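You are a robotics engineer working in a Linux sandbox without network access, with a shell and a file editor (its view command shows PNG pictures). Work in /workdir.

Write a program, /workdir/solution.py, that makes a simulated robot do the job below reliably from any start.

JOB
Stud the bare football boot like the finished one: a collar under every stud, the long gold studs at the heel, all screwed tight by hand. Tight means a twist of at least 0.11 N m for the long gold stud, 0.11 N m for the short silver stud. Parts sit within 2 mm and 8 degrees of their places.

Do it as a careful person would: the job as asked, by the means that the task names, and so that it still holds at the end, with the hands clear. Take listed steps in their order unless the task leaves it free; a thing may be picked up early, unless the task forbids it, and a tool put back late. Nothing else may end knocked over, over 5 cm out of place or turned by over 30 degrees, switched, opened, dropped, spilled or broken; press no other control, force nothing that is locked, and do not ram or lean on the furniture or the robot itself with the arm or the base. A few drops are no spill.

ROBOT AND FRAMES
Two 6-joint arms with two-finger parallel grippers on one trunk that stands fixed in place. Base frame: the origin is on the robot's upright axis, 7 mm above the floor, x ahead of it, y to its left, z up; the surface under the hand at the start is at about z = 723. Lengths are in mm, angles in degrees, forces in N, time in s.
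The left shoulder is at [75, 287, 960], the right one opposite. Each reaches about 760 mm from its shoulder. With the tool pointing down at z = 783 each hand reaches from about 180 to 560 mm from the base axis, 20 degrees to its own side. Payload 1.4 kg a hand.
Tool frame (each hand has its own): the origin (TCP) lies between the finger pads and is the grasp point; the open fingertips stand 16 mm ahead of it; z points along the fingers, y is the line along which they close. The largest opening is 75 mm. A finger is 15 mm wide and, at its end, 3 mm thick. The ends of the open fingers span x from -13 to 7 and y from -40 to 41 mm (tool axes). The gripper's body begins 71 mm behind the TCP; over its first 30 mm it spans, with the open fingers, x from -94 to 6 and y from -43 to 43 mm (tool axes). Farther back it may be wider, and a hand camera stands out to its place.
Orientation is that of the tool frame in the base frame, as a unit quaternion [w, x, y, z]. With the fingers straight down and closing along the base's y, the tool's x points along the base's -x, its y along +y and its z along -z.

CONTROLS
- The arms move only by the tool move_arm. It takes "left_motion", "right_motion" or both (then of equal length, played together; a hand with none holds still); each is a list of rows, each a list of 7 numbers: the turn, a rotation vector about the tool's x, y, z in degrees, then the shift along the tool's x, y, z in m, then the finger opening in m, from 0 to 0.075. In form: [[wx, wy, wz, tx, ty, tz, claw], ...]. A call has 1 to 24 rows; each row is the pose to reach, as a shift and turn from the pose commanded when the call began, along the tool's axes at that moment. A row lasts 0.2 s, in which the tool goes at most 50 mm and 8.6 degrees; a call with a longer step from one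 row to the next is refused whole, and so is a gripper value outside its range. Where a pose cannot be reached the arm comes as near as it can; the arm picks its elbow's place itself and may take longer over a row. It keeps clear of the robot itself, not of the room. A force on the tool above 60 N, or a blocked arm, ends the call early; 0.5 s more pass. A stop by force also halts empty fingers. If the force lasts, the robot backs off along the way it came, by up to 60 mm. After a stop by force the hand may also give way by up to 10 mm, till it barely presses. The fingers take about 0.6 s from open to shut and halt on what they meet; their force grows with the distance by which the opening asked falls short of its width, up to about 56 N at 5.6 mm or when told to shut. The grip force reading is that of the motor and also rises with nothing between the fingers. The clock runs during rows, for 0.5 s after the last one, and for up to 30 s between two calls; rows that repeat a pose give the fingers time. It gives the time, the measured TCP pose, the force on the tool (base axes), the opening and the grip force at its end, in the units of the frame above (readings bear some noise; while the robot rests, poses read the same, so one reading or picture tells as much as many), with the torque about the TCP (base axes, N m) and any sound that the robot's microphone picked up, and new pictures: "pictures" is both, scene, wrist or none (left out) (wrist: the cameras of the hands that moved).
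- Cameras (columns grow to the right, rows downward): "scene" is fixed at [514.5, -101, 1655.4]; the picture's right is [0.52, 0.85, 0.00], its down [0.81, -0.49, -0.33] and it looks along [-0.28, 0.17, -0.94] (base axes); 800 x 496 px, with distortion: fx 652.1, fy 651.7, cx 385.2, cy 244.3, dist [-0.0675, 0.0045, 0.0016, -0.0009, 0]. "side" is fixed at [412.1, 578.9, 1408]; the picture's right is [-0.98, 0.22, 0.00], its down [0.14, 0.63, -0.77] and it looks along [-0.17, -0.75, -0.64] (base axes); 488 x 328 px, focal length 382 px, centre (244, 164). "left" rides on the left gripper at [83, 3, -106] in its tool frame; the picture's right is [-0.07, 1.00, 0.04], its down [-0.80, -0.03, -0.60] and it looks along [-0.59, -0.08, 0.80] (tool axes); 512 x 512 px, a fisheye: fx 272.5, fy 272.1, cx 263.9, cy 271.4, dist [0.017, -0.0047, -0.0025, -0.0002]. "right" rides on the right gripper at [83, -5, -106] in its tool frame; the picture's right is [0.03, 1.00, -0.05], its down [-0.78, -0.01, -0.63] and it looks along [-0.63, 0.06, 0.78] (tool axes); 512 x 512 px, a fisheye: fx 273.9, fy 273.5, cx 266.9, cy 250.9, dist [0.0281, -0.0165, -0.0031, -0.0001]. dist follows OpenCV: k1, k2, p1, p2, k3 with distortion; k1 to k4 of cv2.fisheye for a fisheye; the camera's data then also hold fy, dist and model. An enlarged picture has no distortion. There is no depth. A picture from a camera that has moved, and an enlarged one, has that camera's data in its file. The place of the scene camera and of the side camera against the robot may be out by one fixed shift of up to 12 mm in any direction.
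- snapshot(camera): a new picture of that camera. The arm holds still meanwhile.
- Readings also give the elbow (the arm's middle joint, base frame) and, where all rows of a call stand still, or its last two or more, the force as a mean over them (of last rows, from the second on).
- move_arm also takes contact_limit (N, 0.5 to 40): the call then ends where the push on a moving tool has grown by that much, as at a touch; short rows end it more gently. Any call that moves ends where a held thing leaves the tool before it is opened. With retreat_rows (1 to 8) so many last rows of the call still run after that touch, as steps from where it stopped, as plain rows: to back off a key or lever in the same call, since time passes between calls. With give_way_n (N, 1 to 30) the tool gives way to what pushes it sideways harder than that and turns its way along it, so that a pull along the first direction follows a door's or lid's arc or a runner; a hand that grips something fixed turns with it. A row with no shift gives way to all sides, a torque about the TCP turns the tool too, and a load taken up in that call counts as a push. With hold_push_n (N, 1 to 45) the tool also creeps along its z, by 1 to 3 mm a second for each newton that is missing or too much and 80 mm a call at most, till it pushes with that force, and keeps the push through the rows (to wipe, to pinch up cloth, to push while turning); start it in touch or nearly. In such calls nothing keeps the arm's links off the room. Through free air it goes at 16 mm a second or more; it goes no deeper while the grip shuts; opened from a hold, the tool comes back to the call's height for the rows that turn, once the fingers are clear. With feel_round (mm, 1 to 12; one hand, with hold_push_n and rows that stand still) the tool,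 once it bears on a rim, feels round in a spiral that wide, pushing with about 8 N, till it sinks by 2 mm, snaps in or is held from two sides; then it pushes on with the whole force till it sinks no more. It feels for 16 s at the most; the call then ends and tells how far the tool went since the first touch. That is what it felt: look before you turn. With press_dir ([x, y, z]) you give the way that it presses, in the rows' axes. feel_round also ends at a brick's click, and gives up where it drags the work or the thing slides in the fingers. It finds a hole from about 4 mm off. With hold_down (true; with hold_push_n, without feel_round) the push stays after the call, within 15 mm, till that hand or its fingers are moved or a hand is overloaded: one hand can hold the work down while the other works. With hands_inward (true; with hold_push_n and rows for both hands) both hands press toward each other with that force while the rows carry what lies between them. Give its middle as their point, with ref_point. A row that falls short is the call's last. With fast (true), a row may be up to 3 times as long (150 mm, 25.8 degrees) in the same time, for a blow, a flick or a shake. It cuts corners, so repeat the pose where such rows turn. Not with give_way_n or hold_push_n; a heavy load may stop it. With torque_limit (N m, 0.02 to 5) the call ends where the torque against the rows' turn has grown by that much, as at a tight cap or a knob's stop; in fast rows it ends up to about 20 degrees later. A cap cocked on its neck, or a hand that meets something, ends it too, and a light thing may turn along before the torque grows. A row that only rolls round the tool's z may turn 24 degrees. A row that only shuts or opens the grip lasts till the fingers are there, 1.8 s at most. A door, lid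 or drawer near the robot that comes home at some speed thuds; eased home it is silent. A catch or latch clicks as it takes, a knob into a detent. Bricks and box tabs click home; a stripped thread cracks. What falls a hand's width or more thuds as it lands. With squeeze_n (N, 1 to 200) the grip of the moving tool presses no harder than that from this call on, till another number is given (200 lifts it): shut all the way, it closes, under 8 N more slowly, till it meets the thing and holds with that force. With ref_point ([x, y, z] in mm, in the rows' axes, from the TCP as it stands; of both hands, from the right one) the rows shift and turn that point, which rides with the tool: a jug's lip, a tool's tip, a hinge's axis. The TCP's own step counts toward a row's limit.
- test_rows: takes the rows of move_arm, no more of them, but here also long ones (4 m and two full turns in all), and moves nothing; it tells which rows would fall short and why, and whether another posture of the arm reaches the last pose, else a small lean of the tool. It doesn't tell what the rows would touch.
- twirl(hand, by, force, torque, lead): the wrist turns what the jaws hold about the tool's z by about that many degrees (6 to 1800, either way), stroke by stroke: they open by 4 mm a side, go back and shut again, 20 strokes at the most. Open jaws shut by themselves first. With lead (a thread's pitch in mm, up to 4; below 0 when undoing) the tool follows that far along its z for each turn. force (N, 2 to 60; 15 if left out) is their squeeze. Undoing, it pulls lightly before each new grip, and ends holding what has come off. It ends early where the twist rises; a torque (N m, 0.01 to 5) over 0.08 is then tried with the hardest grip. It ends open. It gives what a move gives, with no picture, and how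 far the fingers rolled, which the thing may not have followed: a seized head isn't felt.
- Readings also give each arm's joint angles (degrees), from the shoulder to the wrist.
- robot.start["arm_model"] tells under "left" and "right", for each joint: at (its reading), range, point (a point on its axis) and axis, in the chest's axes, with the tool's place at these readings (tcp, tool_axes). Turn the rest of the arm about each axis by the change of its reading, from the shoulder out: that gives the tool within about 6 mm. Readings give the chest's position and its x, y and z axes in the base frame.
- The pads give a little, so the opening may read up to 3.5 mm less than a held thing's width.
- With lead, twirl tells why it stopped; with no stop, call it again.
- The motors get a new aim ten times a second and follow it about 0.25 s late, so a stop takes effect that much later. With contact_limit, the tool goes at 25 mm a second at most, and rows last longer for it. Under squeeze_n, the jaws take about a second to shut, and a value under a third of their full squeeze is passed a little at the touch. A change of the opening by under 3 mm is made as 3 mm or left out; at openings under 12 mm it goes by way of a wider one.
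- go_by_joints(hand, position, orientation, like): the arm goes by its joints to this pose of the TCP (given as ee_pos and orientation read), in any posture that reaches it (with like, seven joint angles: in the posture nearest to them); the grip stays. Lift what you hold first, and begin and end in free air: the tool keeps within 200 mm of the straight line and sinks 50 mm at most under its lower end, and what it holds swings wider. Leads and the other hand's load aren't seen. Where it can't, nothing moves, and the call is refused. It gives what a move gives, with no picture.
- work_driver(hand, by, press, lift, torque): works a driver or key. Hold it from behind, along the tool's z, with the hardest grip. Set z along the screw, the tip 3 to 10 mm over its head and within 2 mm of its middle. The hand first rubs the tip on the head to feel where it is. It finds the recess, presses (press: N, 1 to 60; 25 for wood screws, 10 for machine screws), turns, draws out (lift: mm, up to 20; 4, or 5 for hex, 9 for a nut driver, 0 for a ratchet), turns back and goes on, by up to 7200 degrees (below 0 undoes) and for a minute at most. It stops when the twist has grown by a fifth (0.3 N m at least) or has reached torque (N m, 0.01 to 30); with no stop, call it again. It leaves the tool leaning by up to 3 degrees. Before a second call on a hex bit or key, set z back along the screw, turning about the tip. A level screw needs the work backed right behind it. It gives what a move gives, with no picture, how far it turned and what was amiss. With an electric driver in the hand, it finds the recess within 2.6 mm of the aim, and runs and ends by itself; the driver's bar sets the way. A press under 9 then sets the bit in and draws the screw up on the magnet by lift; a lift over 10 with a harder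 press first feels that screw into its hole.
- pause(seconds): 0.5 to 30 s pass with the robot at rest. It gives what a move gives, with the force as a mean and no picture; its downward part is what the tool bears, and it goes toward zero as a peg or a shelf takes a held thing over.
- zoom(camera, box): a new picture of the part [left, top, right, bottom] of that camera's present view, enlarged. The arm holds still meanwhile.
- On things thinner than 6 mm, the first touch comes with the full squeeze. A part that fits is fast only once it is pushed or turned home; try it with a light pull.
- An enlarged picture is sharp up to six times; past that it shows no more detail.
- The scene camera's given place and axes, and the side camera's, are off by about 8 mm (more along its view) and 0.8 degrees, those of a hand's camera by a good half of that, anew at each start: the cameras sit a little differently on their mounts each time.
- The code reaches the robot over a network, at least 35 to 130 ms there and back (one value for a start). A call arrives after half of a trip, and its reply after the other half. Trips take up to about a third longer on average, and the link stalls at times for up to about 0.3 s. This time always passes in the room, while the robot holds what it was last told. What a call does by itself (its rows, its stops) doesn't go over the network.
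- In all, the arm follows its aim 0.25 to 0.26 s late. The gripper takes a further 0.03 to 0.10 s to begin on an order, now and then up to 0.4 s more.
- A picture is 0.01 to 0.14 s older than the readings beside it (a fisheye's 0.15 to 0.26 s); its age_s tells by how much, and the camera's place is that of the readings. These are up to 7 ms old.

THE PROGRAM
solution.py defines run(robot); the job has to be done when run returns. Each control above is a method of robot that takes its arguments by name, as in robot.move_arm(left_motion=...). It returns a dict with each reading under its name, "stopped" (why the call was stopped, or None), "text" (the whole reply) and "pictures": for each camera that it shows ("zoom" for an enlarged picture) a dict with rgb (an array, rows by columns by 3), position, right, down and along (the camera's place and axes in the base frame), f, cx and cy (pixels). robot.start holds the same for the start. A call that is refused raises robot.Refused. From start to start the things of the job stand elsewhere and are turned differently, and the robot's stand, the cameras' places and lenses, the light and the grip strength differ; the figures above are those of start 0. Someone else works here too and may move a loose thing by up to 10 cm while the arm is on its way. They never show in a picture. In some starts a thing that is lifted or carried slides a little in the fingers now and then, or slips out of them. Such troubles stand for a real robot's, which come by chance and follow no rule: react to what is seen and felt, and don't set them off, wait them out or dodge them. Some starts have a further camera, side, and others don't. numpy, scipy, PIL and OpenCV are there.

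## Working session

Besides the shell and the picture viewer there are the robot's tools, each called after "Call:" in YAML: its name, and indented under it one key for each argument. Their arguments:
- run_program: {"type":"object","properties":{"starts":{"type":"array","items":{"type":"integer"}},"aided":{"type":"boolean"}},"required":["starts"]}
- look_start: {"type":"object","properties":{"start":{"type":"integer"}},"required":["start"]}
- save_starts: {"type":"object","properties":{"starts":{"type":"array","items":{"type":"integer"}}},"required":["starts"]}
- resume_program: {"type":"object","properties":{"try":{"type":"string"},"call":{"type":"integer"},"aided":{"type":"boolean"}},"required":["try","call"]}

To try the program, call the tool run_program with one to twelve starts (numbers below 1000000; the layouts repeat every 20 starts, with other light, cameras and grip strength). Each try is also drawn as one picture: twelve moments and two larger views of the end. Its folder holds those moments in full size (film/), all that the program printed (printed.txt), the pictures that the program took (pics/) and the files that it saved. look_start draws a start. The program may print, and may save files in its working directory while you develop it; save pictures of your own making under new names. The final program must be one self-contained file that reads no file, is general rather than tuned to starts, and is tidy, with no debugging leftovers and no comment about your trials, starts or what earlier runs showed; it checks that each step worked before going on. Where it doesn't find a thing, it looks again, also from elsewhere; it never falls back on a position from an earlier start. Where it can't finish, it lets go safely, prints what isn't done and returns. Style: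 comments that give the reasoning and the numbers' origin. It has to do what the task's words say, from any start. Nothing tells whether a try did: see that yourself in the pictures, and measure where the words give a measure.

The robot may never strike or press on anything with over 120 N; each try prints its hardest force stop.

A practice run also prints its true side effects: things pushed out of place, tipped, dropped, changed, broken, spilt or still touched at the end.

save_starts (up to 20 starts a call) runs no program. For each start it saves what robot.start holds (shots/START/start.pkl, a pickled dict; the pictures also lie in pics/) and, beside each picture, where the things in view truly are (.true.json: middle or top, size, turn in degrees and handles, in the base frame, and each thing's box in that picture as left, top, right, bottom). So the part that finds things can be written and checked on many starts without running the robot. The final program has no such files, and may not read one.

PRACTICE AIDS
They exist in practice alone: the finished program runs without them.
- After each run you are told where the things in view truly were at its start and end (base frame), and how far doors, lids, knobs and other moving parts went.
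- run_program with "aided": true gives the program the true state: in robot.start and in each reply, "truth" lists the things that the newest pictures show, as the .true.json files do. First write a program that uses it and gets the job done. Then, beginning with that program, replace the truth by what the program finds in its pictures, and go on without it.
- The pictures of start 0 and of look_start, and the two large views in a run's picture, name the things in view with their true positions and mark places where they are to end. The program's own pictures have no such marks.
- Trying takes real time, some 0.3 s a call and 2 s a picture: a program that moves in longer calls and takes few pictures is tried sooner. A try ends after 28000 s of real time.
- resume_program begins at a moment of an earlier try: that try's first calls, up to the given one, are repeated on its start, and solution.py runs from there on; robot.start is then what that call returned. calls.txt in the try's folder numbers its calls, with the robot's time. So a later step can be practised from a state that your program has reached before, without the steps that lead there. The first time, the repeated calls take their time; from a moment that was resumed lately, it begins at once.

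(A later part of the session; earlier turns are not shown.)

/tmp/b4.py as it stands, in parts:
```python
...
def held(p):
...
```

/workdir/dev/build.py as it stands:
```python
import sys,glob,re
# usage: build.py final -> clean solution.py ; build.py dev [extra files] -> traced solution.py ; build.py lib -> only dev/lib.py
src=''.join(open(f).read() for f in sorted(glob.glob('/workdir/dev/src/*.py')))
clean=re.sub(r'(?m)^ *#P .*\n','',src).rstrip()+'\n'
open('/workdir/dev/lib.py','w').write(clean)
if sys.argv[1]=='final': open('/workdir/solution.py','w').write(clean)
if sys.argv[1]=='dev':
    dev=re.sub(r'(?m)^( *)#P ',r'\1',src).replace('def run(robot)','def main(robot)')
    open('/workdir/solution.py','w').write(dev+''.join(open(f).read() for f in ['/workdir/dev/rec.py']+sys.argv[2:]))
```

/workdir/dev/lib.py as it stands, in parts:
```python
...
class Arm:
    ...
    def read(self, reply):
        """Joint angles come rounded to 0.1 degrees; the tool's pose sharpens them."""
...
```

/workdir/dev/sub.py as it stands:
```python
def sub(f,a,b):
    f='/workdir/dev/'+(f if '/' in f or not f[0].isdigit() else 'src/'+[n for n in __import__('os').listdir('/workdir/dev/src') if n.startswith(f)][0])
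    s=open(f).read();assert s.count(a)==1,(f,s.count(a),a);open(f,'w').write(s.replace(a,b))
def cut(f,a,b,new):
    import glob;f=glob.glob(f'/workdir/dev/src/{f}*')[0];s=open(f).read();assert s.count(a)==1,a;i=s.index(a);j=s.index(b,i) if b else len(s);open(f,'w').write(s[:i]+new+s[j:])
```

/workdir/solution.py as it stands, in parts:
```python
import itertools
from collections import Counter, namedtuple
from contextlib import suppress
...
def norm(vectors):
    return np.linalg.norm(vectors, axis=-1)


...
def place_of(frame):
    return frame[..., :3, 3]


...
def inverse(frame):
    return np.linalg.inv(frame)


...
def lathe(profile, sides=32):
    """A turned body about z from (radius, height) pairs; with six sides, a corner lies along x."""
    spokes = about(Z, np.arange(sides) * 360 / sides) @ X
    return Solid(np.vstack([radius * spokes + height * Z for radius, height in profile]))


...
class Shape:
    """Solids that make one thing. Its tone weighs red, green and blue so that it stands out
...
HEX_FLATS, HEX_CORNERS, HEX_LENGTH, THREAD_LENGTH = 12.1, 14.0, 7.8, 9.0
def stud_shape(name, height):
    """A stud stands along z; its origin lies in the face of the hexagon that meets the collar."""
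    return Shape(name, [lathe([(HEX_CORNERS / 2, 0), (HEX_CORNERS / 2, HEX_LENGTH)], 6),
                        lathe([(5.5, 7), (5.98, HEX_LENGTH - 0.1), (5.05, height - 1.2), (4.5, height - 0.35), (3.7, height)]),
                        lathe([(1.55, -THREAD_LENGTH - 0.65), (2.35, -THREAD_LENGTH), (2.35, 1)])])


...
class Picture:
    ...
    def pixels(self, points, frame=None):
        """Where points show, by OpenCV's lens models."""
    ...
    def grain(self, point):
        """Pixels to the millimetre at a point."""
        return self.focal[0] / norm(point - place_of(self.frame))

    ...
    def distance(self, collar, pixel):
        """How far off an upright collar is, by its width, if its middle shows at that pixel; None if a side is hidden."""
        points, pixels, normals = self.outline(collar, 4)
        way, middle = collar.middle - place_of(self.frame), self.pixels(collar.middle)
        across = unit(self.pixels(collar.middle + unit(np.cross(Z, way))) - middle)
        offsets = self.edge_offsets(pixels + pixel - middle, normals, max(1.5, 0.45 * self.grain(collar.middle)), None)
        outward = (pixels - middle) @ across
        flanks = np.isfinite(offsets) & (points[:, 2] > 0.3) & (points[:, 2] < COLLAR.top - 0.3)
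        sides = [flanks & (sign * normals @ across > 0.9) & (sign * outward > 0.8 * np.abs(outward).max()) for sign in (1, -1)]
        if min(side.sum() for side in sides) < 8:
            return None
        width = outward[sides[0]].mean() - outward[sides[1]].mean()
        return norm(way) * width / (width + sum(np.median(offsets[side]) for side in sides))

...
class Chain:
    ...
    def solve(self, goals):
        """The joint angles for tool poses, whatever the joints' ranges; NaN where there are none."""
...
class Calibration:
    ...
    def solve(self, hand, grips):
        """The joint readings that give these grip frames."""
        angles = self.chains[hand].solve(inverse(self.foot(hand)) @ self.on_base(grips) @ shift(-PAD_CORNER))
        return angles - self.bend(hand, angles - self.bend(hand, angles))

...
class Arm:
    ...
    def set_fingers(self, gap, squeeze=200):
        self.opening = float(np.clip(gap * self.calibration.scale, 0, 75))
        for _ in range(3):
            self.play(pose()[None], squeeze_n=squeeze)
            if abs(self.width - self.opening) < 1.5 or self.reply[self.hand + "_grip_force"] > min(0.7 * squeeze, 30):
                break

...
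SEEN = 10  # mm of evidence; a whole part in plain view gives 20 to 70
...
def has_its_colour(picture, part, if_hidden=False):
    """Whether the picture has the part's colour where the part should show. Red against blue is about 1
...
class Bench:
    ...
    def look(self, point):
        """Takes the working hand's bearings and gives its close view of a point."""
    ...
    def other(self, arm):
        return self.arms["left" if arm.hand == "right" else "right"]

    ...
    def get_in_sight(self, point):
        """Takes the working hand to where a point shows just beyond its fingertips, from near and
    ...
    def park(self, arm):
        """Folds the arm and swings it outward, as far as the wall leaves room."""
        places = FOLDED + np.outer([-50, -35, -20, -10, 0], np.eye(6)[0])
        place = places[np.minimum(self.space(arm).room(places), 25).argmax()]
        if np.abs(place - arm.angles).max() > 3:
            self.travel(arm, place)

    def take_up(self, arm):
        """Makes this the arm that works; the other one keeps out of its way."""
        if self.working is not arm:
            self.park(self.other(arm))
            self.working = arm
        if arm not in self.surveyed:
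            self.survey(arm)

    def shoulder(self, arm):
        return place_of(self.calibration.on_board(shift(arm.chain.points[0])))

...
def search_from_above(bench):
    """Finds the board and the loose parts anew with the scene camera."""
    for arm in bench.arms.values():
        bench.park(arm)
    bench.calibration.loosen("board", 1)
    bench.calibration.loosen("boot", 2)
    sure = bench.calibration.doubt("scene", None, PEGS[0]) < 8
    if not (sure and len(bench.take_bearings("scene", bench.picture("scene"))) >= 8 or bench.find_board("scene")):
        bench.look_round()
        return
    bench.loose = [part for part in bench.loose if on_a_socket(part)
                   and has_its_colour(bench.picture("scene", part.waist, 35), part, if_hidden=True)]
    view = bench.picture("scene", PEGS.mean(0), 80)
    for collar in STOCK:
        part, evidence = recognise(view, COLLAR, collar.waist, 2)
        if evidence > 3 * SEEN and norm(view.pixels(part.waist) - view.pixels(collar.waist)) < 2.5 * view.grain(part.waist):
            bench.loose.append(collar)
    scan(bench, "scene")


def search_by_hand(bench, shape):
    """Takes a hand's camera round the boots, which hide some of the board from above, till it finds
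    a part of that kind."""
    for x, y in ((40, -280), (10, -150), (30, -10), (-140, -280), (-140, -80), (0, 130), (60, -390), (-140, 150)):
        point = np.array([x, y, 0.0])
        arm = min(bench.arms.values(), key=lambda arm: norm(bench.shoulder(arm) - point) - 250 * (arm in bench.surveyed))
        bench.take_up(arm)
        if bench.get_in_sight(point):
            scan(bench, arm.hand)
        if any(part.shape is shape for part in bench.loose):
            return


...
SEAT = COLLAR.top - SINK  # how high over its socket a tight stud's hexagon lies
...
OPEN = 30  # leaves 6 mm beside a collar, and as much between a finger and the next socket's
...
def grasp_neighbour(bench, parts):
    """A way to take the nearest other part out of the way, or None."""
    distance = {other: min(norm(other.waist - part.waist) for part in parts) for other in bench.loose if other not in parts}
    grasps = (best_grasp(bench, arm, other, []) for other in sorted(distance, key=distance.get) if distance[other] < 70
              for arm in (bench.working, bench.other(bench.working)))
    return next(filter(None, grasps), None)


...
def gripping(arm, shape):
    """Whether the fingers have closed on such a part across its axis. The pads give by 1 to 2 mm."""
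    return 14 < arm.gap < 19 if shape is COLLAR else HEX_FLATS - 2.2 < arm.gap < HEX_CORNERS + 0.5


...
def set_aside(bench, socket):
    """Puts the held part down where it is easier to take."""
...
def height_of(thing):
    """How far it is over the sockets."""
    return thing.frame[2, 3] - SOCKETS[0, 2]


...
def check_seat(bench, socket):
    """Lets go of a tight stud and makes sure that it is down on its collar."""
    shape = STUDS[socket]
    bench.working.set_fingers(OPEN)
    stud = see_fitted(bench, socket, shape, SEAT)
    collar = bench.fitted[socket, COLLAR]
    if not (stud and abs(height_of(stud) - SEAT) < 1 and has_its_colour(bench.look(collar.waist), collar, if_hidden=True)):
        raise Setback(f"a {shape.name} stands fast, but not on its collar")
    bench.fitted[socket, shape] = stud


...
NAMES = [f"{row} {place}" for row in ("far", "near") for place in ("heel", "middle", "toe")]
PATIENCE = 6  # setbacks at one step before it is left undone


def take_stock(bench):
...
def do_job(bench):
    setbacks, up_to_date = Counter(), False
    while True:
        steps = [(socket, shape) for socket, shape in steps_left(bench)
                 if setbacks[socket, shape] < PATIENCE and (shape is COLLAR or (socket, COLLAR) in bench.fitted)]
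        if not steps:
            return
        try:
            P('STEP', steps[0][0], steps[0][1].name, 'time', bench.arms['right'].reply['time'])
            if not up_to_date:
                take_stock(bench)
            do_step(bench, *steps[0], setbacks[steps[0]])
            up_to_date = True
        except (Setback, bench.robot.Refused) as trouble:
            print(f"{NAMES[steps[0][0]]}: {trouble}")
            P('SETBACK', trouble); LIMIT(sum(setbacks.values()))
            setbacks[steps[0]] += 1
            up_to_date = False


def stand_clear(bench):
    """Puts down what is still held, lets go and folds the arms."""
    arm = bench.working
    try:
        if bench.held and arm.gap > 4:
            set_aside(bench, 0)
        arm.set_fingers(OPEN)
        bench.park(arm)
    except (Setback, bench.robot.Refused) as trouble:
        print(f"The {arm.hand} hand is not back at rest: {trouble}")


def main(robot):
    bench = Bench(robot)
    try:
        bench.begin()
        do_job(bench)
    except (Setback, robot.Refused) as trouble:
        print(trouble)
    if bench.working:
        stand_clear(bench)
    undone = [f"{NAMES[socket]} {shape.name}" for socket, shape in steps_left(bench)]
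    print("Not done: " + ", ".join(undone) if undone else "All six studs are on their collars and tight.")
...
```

```bash
cd /workdir && cat dev/src/45_* | grep -v '#P '; python3 dev/build.py lib; python3 - <<'EOF'
import ast,re,collections
s=open('/workdir/dev/lib.py').read();t=ast.parse(s)
uses=collections.Counter()
for n in ast.walk(t):
    if isinstance(n,ast.Name) and isinstance(n.ctx,ast.Load): uses[n.id]+=1
    if isinstance(n,ast.Attribute) and isinstance(n.ctx,ast.Load): uses[n.attr]+=1
for n in ast.walk(t):
    if isinstance(n,(ast.FunctionDef,ast.ClassDef)) and not uses[n.name] and not n.name.startswith('__'): print('unused def',n.name)
    if isinstance(n,ast.Name) and isinstance(n.ctx,ast.Store) and not uses[n.id] and n.id!='_': print('unused name',n.id,n.lineno)
    if isinstance(n,ast.Attribute) and isinstance(n.ctx,ast.Store) and not uses[n.attr]: print('unused attr',n.attr,n.lineno)
for f in ast.walk(t):
    if isinstance(f,ast.FunctionDef):
        L={n.id for n in ast.walk(f) if isinstance(n,ast.Name) and isinstance(n.ctx,ast.Load)}
        S={n.id for n in ast.walk(f) if isinstance(n,ast.Name) and isinstance(n.ctx,ast.Store)}|{a.arg for a in f.args.args}
        if S-L-{'_','self'}: print(f.name,S-L-{'_','self'})
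print(len(s.split('\n')),[ (i+1,len(l)) for i,l in enumerate(s.split('\n')) if len(l)>120])
EOF
```

```text
# ---------------------------------------------------------------------------------------------
# Calibration: where the board, the cameras and the fingers truly are
# ---------------------------------------------------------------------------------------------

HANDS = ("left", "right")
PAD_CORNER = np.array([5.5, 0, 15])  # the fingertips' corner on the camera's side: the grip frame's origin


class Calibration:
    """A Kalman filter over all that lies between the motors' readings and the pictures.

    Every sighting of a known mark improves it. What it cannot foresee (the gears' play) is kept
    as a slack of each joint that is forgotten as that joint moves on.
    """

    SLACK = np.array([0.09, 0.05, 0.06, 0.09, 0.12, 0.14])  # the scatter left in a fit of many views

    def __init__(self, start):
        chest = np.round(start["chest position"])  # the trunk is fixed; the fraction is noise
        self.chains = {hand: Chain(start["arm_model"][hand], chest) for hand in HANDS}
        self.mounts = {name: Picture(start["pictures"][name]).reported for name in (*HANDS, "scene")}
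        # Means and standard deviations; those of the cameras and joints follow the robot's description.
        priors = {"board": ([460, 0, 738, 0, 0, 0], [100, 100, 10, 0.4, 0.4, 20]), "scale": ([1], [0.03]),
                  "boot": ([0] * 3, [0.1, 0.1, 0.03]), "scene": ([0] * 6, [10, 10, 12, 0.8, 0.8, 0.8])}
        for hand in HANDS:
            self.mounts[hand] = inverse(self.chains[hand].tool) @ self.mounts[hand]
            priors[hand] = ([0] * 6, [4, 4, 4, 0.5, 0.5, 0.5])
            priors[hand, "foot"] = ([0] * 6, [1, 1, 1, 0.4, 0.4, 0.1])
            priors[hand, "zero"] = ([0] * 6, [2] * 6)
            priors[hand, "sag"] = ([0, 0.035, 0.04, 0.3, 0.15, 0], [0.01, 0.03, 0.05, 0.15, 0.15, 0.15])
            priors[hand, "slack"] = ([0] * 6, self.SLACK)
        ends = np.cumsum([len(mean) for mean, _ in priors.values()])
        self.index = {key: np.arange(end - len(priors[key][0]), end) for key, end in zip(priors, ends)}
        self.values, doubts = (np.concatenate(column).astype(float) for column in zip(*priors.values()))
        self.spread = np.diag(doubts ** 2)
        self.prior = self.lessons = None
        self.begin_survey()

    def get(self, key, values=None):
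        return (self.values if values is None else values)[..., self.index[key]]

    @property
    def scale(self):
        return self.get("scale")[0]

    def on_board(self, frame, values=None):
        """A pose of the base frame, in the board's frame."""
        local = inverse(nudge(pose(), self.get("board", values))) @ frame
        return pose(axes_of(local), place_of(local) / self.get("scale", values))

    def on_base(self, frame):
        return nudge(pose(), self.get("board")) @ pose(axes_of(frame), place_of(frame) * self.scale)

    def boot(self, values=None):
        """How the bare boot's stand, which is loose, has slid and turned on the board."""
        middle = SOCKETS.mean(0)
        return nudge(shift(middle), self.get("boot", values) @ np.eye(6)[[0, 1, 5]]) @ shift(-middle)

    def bend(self, hand, angles, values=None):
        """How far each joint truly stands beyond its reading."""
        return (self.get((hand, "zero"), values) + self.get((hand, "slack"), values)
                + self.get((hand, "sag"), values) * self.chains[hand].load(angles))

    def foot(self, hand, values=None):
        """How the whole arm is out of place, about its shoulder."""
        shoulder = self.chains[hand].points[0]
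        return nudge(shift(shoulder), self.get((hand, "foot"), values)) @ shift(-shoulder)

    def on_tool(self, hand, angles, frame, values=None):
        """Where a frame that rides on the tool is at these joint angles."""
        tool = self.chains[hand].forward(angles + self.bend(hand, angles, values))
        return self.on_board(self.foot(hand, values) @ tool @ frame, values)

    def grip(self, hand, angles, values=None):
        return self.on_tool(hand, angles, shift(PAD_CORNER), values)

    def solve(self, hand, grips):
        """The joint readings that give these grip frames."""
        angles = self.chains[hand].solve(inverse(self.foot(hand)) @ self.on_base(grips) @ shift(-PAD_CORNER))
        return angles - self.bend(hand, angles - self.bend(hand, angles))

    def camera(self, name, angles=None, values=None):
        mount = self.mounts[name] @ nudge(pose(), self.get(name, values))
        return self.on_tool(name, angles, mount, values) if name in HANDS else self.on_board(mount, values)

    def doubt(self, name, angles, point, on_boot=False):
        """The standard deviation of a point's place, as seen from that camera."""
        probes = self.values + 1e-3 * np.vstack([np.zeros(len(self.values)), np.linalg.cholesky(self.spread).T])
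        slides = self.boot(probes) @ inverse(self.boot()) if on_boot else pose()
        seen = carry(inverse(self.camera(name, angles, probes)) @ slides, point)
        return 1e3 * np.linalg.norm(seen - seen[0])

    def moved(self, hand, travel):
        index, kept = self.index[hand, "slack"], np.exp(-np.abs(travel) / 2)
        self.values[index] *= kept
        self.spread[index] *= kept[:, None]
        self.spread[:, index] *= kept
        self.spread[index, index] += self.SLACK ** 2 * (1.02 - kept ** 2)

    def loosen(self, body, distance):
        """Allows for the board or the boot having slid that far."""
        index = self.index[body][[0, 1, -1]]
        self.spread[index, index] += np.square([distance, distance, distance / (2 if body == "boot" else 5)])

    def begin_survey(self):
        if self.lessons is None:
            self.prior, self.lessons = (self.values.copy(), self.spread.copy()), []

    def end_survey(self, hand):
        """Takes the scale and that camera's mount as known. The many close views that follow share
        their small errors, and would only wear these down."""
        index = np.r_[self.index["scale"], self.index[hand]]
        self.spread -= 0.9999 * self.spread[:, index] @ np.linalg.solve(self.spread[index][:, index], self.spread[index])
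        self.lessons = None

    def learn(self, misfit):
        self.values, self.spread = refine(misfit, self.values, self.spread)
        if self.lessons is None:
            return
        # The first pictures are weighed at poor guesses, so all are weighed anew at the best one.
        self.lessons.append(misfit)
        best, (self.values, self.spread) = self.values, map(np.copy, self.prior)
        for lesson in self.lessons:
            for hand in HANDS:
                self.moved(hand, np.full(6, 90.0))
            self.values, self.spread = refine(lesson, self.values, self.spread, best, rounds=1)

    def learn_marks(self, name, angles, picture, points, pixels, errors, on_boot=False):
        """Takes in that these points show at these pixels, give or take the errors."""
        at_first = carry(inverse(self.boot()), points)

        def misfit(rows):
            places = np.where(np.c_[on_boot], carry(self.boot(rows), at_first), points)
            off = picture.pixels(places, self.camera(name, angles, rows)) - pixels
            return (off / errors[:, None]).reshape(len(rows), -1)

        self.learn(misfit)
        picture.frame = self.camera(name, angles)

    def learn_distance(self, name, angles, picture, point, distance):
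        """Takes in how far a point of the boot is from the camera. Seen from the level of the sole, the marks'
        directions can put it 4 mm out, and do so look after look; so this is weighed heavily enough to prevail."""
        at_first = carry(inverse(self.boot()), point)

        def misfit(rows):
            ways = carry(self.boot(rows), at_first) - place_of(self.camera(name, angles, rows))
            return (norm(ways)[:, None] - distance) / 0.15

        self.learn(misfit)
        picture.frame = self.camera(name, angles)

    def learn_fingers(self, hand, picture, points, pixels):
        """Takes in that these points of the grip frame show at these pixels of the hand's own camera."""
        def misfit(rows):
            eyes = shift(-PAD_CORNER) @ self.mounts[hand] @ nudge(pose(), self.get(hand, rows))
            return (picture.pixels(points, eyes) - pixels).reshape(len(rows), -1) / 0.4

        self.learn(misfit)

    def find_board(self, name, angles, picture, collars):
        """Finds the board wherever it lies, by the pattern of its orange collars (their middles)."""
        picture.frame = self.camera(name, angles)
        # Gold and wood have under 1.5 times as much red as green; so has a collar in a bright, cool light.
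        matches = [match_pattern(picture, collars, picture.orange_spots(redness)) for redness in (1.5, 1.35)]
        score, guess, points, pixels = max(matches, key=lambda match: match[0])
        if score < 5.5:  # the six on their pegs will just do
            return False
        displaced = norm(carry(guess, points) - points).mean() > 3 * self.doubt(name, angles, points.mean(0))
        if displaced or self.lessons is not None:
            self.values[self.index["board"]] = step_between(pose(), self.on_base(guess))
            self.loosen("board", 30)
        self.learn_marks(name, angles, picture, points, pixels, 2 * picture.grain(points))
        return True


def match_pattern(picture, points, spots):
    """The turn and slide of the board that best brings its points onto spots of the picture. Gives about
    how many it brings there, that move, and the points and spots that it pairs."""
    best = (0.0, None, None, None)
    if len(spots) < 6:
        return best
    eye, rays = place_of(picture.frame), picture.rays(spots)
    # Each guess turns the board and slides it till one point lies on the ray of one spot.
    for yaw, point in itertools.product(range(-48, 49, 3), points):
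        hits = eye + rays * ((point[2] - eye[2]) / np.minimum(rays[:, 2:], -0.05))
        guesses = pose(about(Z, yaw), (hits - about(Z, yaw) @ point) * [1, 1, 0])
        sights = unit(carry(guesses, points) - eye)
        guess = ((sights @ rays.T).max(2) > np.cos(0.05)).sum(1).argmax()
        sight = sights[guess]
        for tolerance in (0.05, 0.03, 0.02):  # radians; the camera may be turned by some degrees
            nearest = (sight @ rays.T).argmax(1)
            gaps = norm(sight - rays[nearest])
            paired = (gaps < tolerance) & ((sight @ rays.T).argmax(0)[nearest] == np.arange(len(sight)))
            if paired.sum() < 5:
                break
            sight = Rotation.align_vectors(rays[nearest[paired]], sight[paired])[0].apply(sight)
        score = (1 - gaps[paired] / 0.04).sum()
        if score > best[0]:
            best = (score, guesses[guess], points[paired], spots[nearest[paired]])
    return best


2324 [(186, 127), (407, 122), (414, 127), (645, 121), (1127, 121), (1603, 124), (1613, 121), (1772, 124), (2235, 123)]
```

```bash
cd /workdir && cat > /tmp/ed.py <<'EOF'
from sub import *
sub('10','import itertools\n','''"""Studs the bare football boot like the finished one.

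1. The scene camera finds the board and the loose parts. The hand that is to work calibrates itself on
   the board's collars, bushes and holes, and takes its bearings on them again at every close look.
2. The six collars go from their pegs over the bushes in the sole.
3. Each stud (gold at the heel, silver elsewhere) is taken by its hexagon, if need be after being laid
   down another way round, and stood on its bush. A light pull shows that the thread has caught.
4. The fingers run it down stroke by stroke, till it stands fast against well over the twist that is
   asked for and is seen to sit on its collar.

A step that does not work out raises a Setback; the bench is then searched anew and the step tried again.
"""

import itertools
''')
sub('20','''    return Shape(name, [lathe([(HEX_CORNERS / 2, 0), (HEX_CORNERS / 2, HEX_LENGTH)], 6),
                        lathe([(5.5, 7), (5.98, HEX_LENGTH - 0.1), (5.05, height - 1.2), (4.5, height - 0.35), (3.7, height)]),
                        lathe([(1.55, -THREAD_LENGTH - 0.65), (2.35, -THREAD_LENGTH), (2.35, 1)])])
''','''    hexagon = lathe([(HEX_CORNERS / 2, 0), (HEX_CORNERS / 2, HEX_LENGTH)], 6)
    head = lathe([(5.5, 7), (5.98, HEX_LENGTH - 0.1), (5.05, height - 1.2), (4.5, height - 0.35), (3.7, height)])
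    thread = lathe([(1.55, -THREAD_LENGTH - 0.65), (2.35, -THREAD_LENGTH), (2.35, 1)])
    return Shape(name, [hexagon, head, thread])
''')
sub('30','"""How far off an upright collar is, by its width, if its middle shows at that pixel; None if a side is hidden."""','"""How far off the upright collar at that pixel is, by its width; None if a side of it is hidden."""')
sub('30','''        sides = [flanks & (sign * normals @ across > 0.9) & (sign * outward > 0.8 * np.abs(outward).max()) for sign in (1, -1)]
''','''        sides = [flanks & (sign * normals @ across > 0.9) & (sign * outward > 0.8 * np.abs(outward).max())
                 for sign in (1, -1)]
''')
sub('45','# the scatter left in a fit of many views','# degrees, as a standard deviation')
sub('45','''        # Means and standard deviations; those of the cameras and joints follow the robot's description.
''','''        # Means and standard deviations. The board may lie anywhere on the table within the arms' reach;
        # the figures for the cameras and joints follow the robot's description.
''')
sub('45','''        self.spread -= 0.9999 * self.spread[:, index] @ np.linalg.solve(self.spread[index][:, index], self.spread[index])
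''','''        shared = self.spread[index]
        self.spread -= 0.9999 * shared.T @ np.linalg.solve(shared[:, index], shared)
''')
sub('45','''directions can put it 4 mm out, and do so look after look; so this is weighed heavily enough to prevail."""''','''directions tell little about that, and every look repeats their error; so this is weighed heavily."""')
sub('60','''            guess = np.clip(guess, self.arm.chain.low + [6, 6, 30, 6, 20, 6], self.arm.chain.high - [6, 6, 25, 6, 20, 6])
''','''            guess = np.clip(guess, chain.low + [6, 6, 30, 6, 20, 6], chain.high - [6, 6, 25, 6, 20, 6])
''')
sub('60','        start = self.arm.angles\n','        start, chain = self.arm.angles, self.arm.chain\n')
sub('70','''were seen. Nine in ten collars and
        bushes are made out where they show from above, so each that was makes up for two that were not."""''','''were seen. Glare or shade may spoil
        a mark, while a false match is rare; so each that was seen makes up for two that were not."""')
sub('75','''        if evidence > 3 * SEEN and norm(view.pixels(part.waist) - view.pixels(collar.waist)) < 2.5 * view.grain(part.waist):
''','''        off = norm(view.pixels(part.waist) - view.pixels(collar.waist)) / view.grain(part.waist)
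        if evidence > 3 * SEEN and off < 2.5:
''')
sub('75','''        point = np.array([x, y, 0.0])
        arm = min(bench.arms.values(), key=lambda arm: norm(bench.shoulder(arm) - point) - 250 * (arm in bench.surveyed))
        bench.take_up(arm)
        if bench.get_in_sight(point):
''','''        spot = np.array([x, y, 0.0])
        arm = min(bench.arms.values(), key=lambda arm: norm(bench.shoulder(arm) - spot) - 250 * (arm in bench.surveyed))
        bench.take_up(arm)
        if bench.get_in_sight(spot):
''')
sub('80','''    distance = {other: min(norm(other.waist - part.waist) for part in parts) for other in bench.loose if other not in parts}
''','''    others = [other for other in bench.loose if other not in parts]
    distance = {other: min(norm(other.waist - part.waist) for part in parts) for other in others}
''')
sub('90','''    if not (stud and abs(height_of(stud) - SEAT) < 1 and has_its_colour(bench.look(collar.waist), collar, if_hidden=True)):
''','''    seated = stud and abs(height_of(stud) - SEAT) < 1
    if not (seated and has_its_colour(bench.look(collar.waist), collar, if_hidden=True)):
''')
sub('95','''PATIENCE = 6  # setbacks at one step before it is left undone
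''','''PATIENCE = 6  # setbacks at one step before it is left undone
TROUBLES = (Setback, ValueError, IndexError, cv2.error)  # the last three where a picture or a plan comes out empty
''')
sub('95','''        except (Setback, bench.robot.Refused) as trouble:
            print(f"{NAMES''','''        except (*TROUBLES, bench.robot.Refused) as trouble:
            print(f"{NAMES''')
cut('95','def stand_clear','def run','''def stand_clear(bench):
    """Puts down what is still held, lets go and folds the working arm away."""
    arm = bench.working
    for _ in range(3):
        try:
            if bench.held and arm.gap > 4:
                set_aside(bench, 0)
            arm.set_fingers(OPEN)
            bench.park(arm)
            return
        except (*TROUBLES, bench.robot.Refused) as trouble:
            print(f"The {arm.hand} hand is not yet back at rest: {trouble}")


''')
sub('95','except (Setback, robot.Refused) as trouble:','except (*TROUBLES, robot.Refused) as trouble:')
EOF
dev/py /tmp/ed.py && python3 dev/build.py final && python3 -m py_compile solution.py && awk 'length>120' solution.py; grep -n "gap [<>] 4" solution.py | wc -l; grep -n -i "start \|trial\|runs\b\|debug" solution.py | head -20; grep -n "#" solution.py | grep -v -- "-----" | sed 's/.*#/#/' | cut -c1-130 | head -150
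```

```text
7
97:    values = np.array(prior if start is None else start, float)
140:        across = np.cross(along, unit(start - eye))
1121:        start = self.arm.angles
1128:            guess = start + (goal - start) * random.random() + random.normal([0, -12, -5, 0, 0, 0], 10 + attempt / 20)
1832:    runs = [swing(bench, arm, socket, pose(attitude(0, hold), [(hold - 39) / 9, 0, TURNING_HEIGHT]), 6)
1834:    grips = max(runs, key=lambda run: (run.bend, min(len(run.grips) // 6, 3))).grips
2176:    torque, so the readings taken while it runs free are the zero."""
2211:    """Runs a started stud down stroke by stroke, and tightens it."""
# Poses. Lengths are mm and angles degrees; every function also takes arrays of its arguments.
# The work as a model. The board's frame has its origin in the middle of the board's top, X away
# from the robot and Y to its left. All things share one size factor, which is measured anew
# each time; lengths in this frame are those of a board 620 mm long. The figures come from
# photogrammetry with the hand cameras.
# only its rims show, on the collar's faces
# a loose collar beds so far into its socket
# Pictures: finding the model's edges in them
# the data count from a pixel's corner
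# In its own tone, a thing shows no edge against another part of itself.
# grain makes steps of 3 grey levels
# coarse enough to forgive a pose 5 degrees out
# a shift, and a swelling by blur
# silver on the grey board gives 0.1 and more
# The arms' kinematics
# the third of the seven readings belongs to no joint
# Each joint as a 4 x 4 twist, for which Rodrigues' formula holds as for a plain turn.
# elbow up, wrist straight
# a degree at the wrist moves the fingers by 4 mm
# Calibration: where the board, the cameras and the fingers truly are
# the fingertips' corner on the camera's side: the grip frame's origin
# the scatter left in a fit of many views
# the trunk is fixed; the fraction is noise
# Means and standard deviations; those of the cameras and joints follow the robot's description.
# The first pictures are weighed at poor guesses, so all are weighed anew at the best one.
# Gold and wood have under 1.5 times as much red as green; so has a collar in a bright, cool light.
# the six on their pegs will just do
# Each guess turns the board and slides it till one point lies on the ray of one spot.
# radians; the camera may be turned by some degrees
# Moving a soft arm exactly
# how far a motor can be from its link, either way
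# degrees more of friction for a N m of load
# N m a degree
# degrees moved for a degree more of kick
# degrees kept from the ends of a joint's range, for the lead and the kicks
# One row for each way that a joint can go.
# the way that each joint went last
# what the wander of the robot's own aim adds to each joint just now
# torques read while a stud turns freely; at first, the wrist's friction
# postures in which the robot would not go on
# going to and fro on the spot is no travel
# Near a straight elbow or a folded wrist, small steps of the tool take large ones of the joints.
# the wander lasts for some six rows
# with the easing, 17 rows fill a call
# kicked the same way at once, shoulder and elbow would need more than a row
# a turn that stays wrong takes the coarser joints
# a joint may only have stuck because the hand was in touch
# Keeping clear of things
# the wall beside the table
# the cabinet over it
# In the base frame: the zones round the shoulder plate, its pole and the arms' feet that the robot keeps out of.
# A finger's sections: how far back, its two edges and its thickness there.
# the body
# its motor
# the camera on its stalk
# the hand may lean by a degree and a half
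# a moving arm strays up to 10 mm from its path
# and half of that as it eases in and out
# guided by its camera, the hand is good to a millimetre
# The fingertips are meant to come down to the floor, so they count as 3 mm higher.
# the robot takes the camera for a point
# hand to upper arm
# mm a degree, so a test each 14 mm at most
# Recognising loose parts
# What a part can lie on, from the top down.
# mm of evidence; a whole part in plain view gives 20 to 70
# By the edge of the board or of the boot's stand, either end of a stud may lie up on that step.
# The bench: both arms, the cameras and what is known of the things
# the hand drawn in, 15 cm above the boots
# for each socket: the first of either row is at the heel
# as last seen
# by socket and shape
# the sockets that are done
# parts that a closer look did not bear out
# grip frames at which taking a part did not work out
# the part in the working hand, in its grip frame
# Looking
# half way to the next mark, from above and from aslant
# things creep as the hand works, and slide farther at a knock
# Getting about
# it will have made way
# beside the boots: straight up first
# no view is taken twice
# Searching the bench for the loose parts
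# Planning. The sole is too high and too far off for a hand that points straight down, so the
# hand leans, and holds parts with the corner of its pads. Its "hold" is the tilt that it has
# while the part is upright. A stud that lies is taken from its head's side with the fingers
# swung back, which gives a hold of 90 degrees more than the tilt.
# the pads' corner reaches past the waist, to 0.9 mm short of what the part is set on
# how high over its socket a tight stud's hexagon lies
# the pads' corner then has half the hexagon, and keeps off the collar
# leaves 6 mm beside a collar, and as much between a finger and the next socket's
# by stance, the best first
# how far a part leans back toward the hand as it is set on
# of the elbow, the best first: it is straight at 14 degrees, and small steps stray near there
# How far the fingertips reach down past the waist: beside a part that lies, nearly to the floor.
# The thread gives a stud a tug as it takes, and a stud stands high enough for a deeper bite.
# Hard by the rack, the hand may have to move ahead or aside till the part is only just inside its pads.
# The fingers open by 7 mm a side more than the part is wide, or by less where it is cramped.
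# A stud would topple if it were stood on its thread. The last 20 degrees a part may drop by itself.
# beyond these, the gripper's body or its camera meets the floor
# with room for the part to land a little off
# not by the table's edge
# The flatter the hand, the farther its pads' corner has to be past the axis for them to cover a flat.
# Taking parts up and putting them down
# N
# a finger or the rack may hide it from here
# Once the fingertips touch the floor they stick, so they are lined up again just above it.
# this will still do
# straight off its peg or out of its hole
# An outline looks much the same from a little above and from below, so a swing only counts if it is
# large and explains the picture clearly better than none.
# one that was left there is in the way
# what seems to lie out of reach may be a trick of the light
# if not, the plan is made anew with the arm as it truly is
# Fitting collars and studs
# mm a turn, as on any M5 thread
# N m: the 0.11 that is asked for, and twice the scatter of the reading
# the pace at which a stroke takes nearly the 8.6 degrees that a row allows
# the thread may have it already
# it might catch on the bush or in the collar
# a shorter glide would overshoot
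# by leaning alone it gets 1 to 2 mm down
# it is caught, but the fingertips bear on the socket
# along the line of sight, where the camera is least sure
# a stud that misses can flick it off
# or it has landed on the collar
# From here on the stud may be fast, and whatever goes wrong, the hand must let go before it leaves.
# its thread may have caught all the same
# or the pads ride up off the flats
# twice the turns that the thread has left
# the fingertips have caught the collar
# No stroke is quite round, and the light boot would creep along if they did not draw it back.
# The job
# setbacks at one step before it is left undone
# A part that is still in the hand gets a second try if its hold will do; after that it is taken afresh.  File "/tmp/ed.py", line 46
    a mark, while a false match is rare; so each that was seen makes up for two that were not."""')
                                                                                                 ^
SyntaxError: unterminated string literal (detected at line 46)
```

```bash
cd /workdir && python3 - <<'EOF'
s=open('/tmp/ed.py').read()
q="'"*3
s=s.replace('weighed heavily."""\')','weighed heavily."""'+q+')').replace('makes up for two that were not."""\')','makes up for two that were not."""'+q+')')
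s+='''
import re,glob
for f in glob.glob('/workdir/dev/src/*.py'):
    t=open(f).read()
    t=re.sub(r'([\\w.]+)\\.gap < 4\\b',r'\\1.empty',t);t=re.sub(r'([\\w.]+)\\.gap > 4\\b',r'not \\1.empty',t);open(f,'w').write(t)
sub('50',"""    @property
    def outward(self):""","""    @property
    def empty(self):
        \\"\\"\\"Whether the fingers have shut on nothing: even a stud's thread is thicker.\\"\\"\\"
        return self.gap < 4

    @property
    def outward(self):""")
sub('85',"""    return gripping(bench.working, bench.held.shape) and place_of(inverse(bench.held.frame))[2] > -2.4""",
"""    # A hexagon is 2.4 mm over its collar by the time that the thread has it.
    return gripping(bench.working, bench.held.shape) and place_of(inverse(bench.held.frame))[2] > -2.4""")
'''
open('/tmp/ed.py','w').write(s)
EOF
dev/py /tmp/ed.py && python3 dev/build.py final && python3 -m py_compile solution.py && awk 'length>120' solution.py; grep -n "\.empty" solution.py; diff -r /tmp/src_before_042 dev/src | grep -c '^[<>]'; python3 -c "
import solution; print(solution.TROUBLES)"; tail -32 solution.py
```

```text
881:            elif self.opening == 0 and self.empty:
1917:    if arm.empty or (grasp.direct and not gripping(arm, part.shape)):
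1929:    if bench.working.empty:
2152:    near, held = norm(place_of(arm.grip) - part.waist) < 20, bench.held and not arm.empty
2233:        if arm.empty:
2279:    if arm.empty:
2333:            if bench.held and not arm.empty:
186
(<class 'solution.Setback'>, <class 'ValueError'>, <class 'IndexError'>, <class 'cv2.error'>)
            up_to_date = True
        except (*TROUBLES, bench.robot.Refused) as trouble:
            print(f"{NAMES[steps[0][0]]}: {trouble}")
            setbacks[steps[0]] += 1
            up_to_date = False


def stand_clear(bench):
    """Puts down what is still held, lets go and folds the working arm away."""
    arm = bench.working
    for _ in range(3):
        try:
            if bench.held and not arm.empty:
                set_aside(bench, 0)
            arm.set_fingers(OPEN)
            bench.park(arm)
            return
        except (*TROUBLES, bench.robot.Refused) as trouble:
            print(f"The {arm.hand} hand is not yet back at rest: {trouble}")


def run(robot):
    bench = Bench(robot)
    try:
        bench.begin()
        do_job(bench)
    except (*TROUBLES, robot.Refused) as trouble:
        print(trouble)
    if bench.working:
        stand_clear(bench)
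    undone = [f"{NAMES[socket]} {shape.name}" for socket, shape in steps_left(bench)]
    print("Not done: " + ", ".join(undone) if undone else "All six studs are on their collars and tight.")
```

```bash
cd /workdir && cat > /tmp/ed.py <<'EOF'
from sub import *
sub('85','# A hexagon is 2.4 mm over its collar by the time that the thread has it.','# A hexagon is 4 mm over its collar when the thread takes it, and the fingers end 0.9 mm beyond their pads.')
sub('85','[2] > -2.4','[2] > -3.1')
EOF
dev/py /tmp/ed.py && python3 dev/build.py final && python3 -m py_compile solution.py && cp solution.py dev/final_043.py
```

```text
(no output)
```

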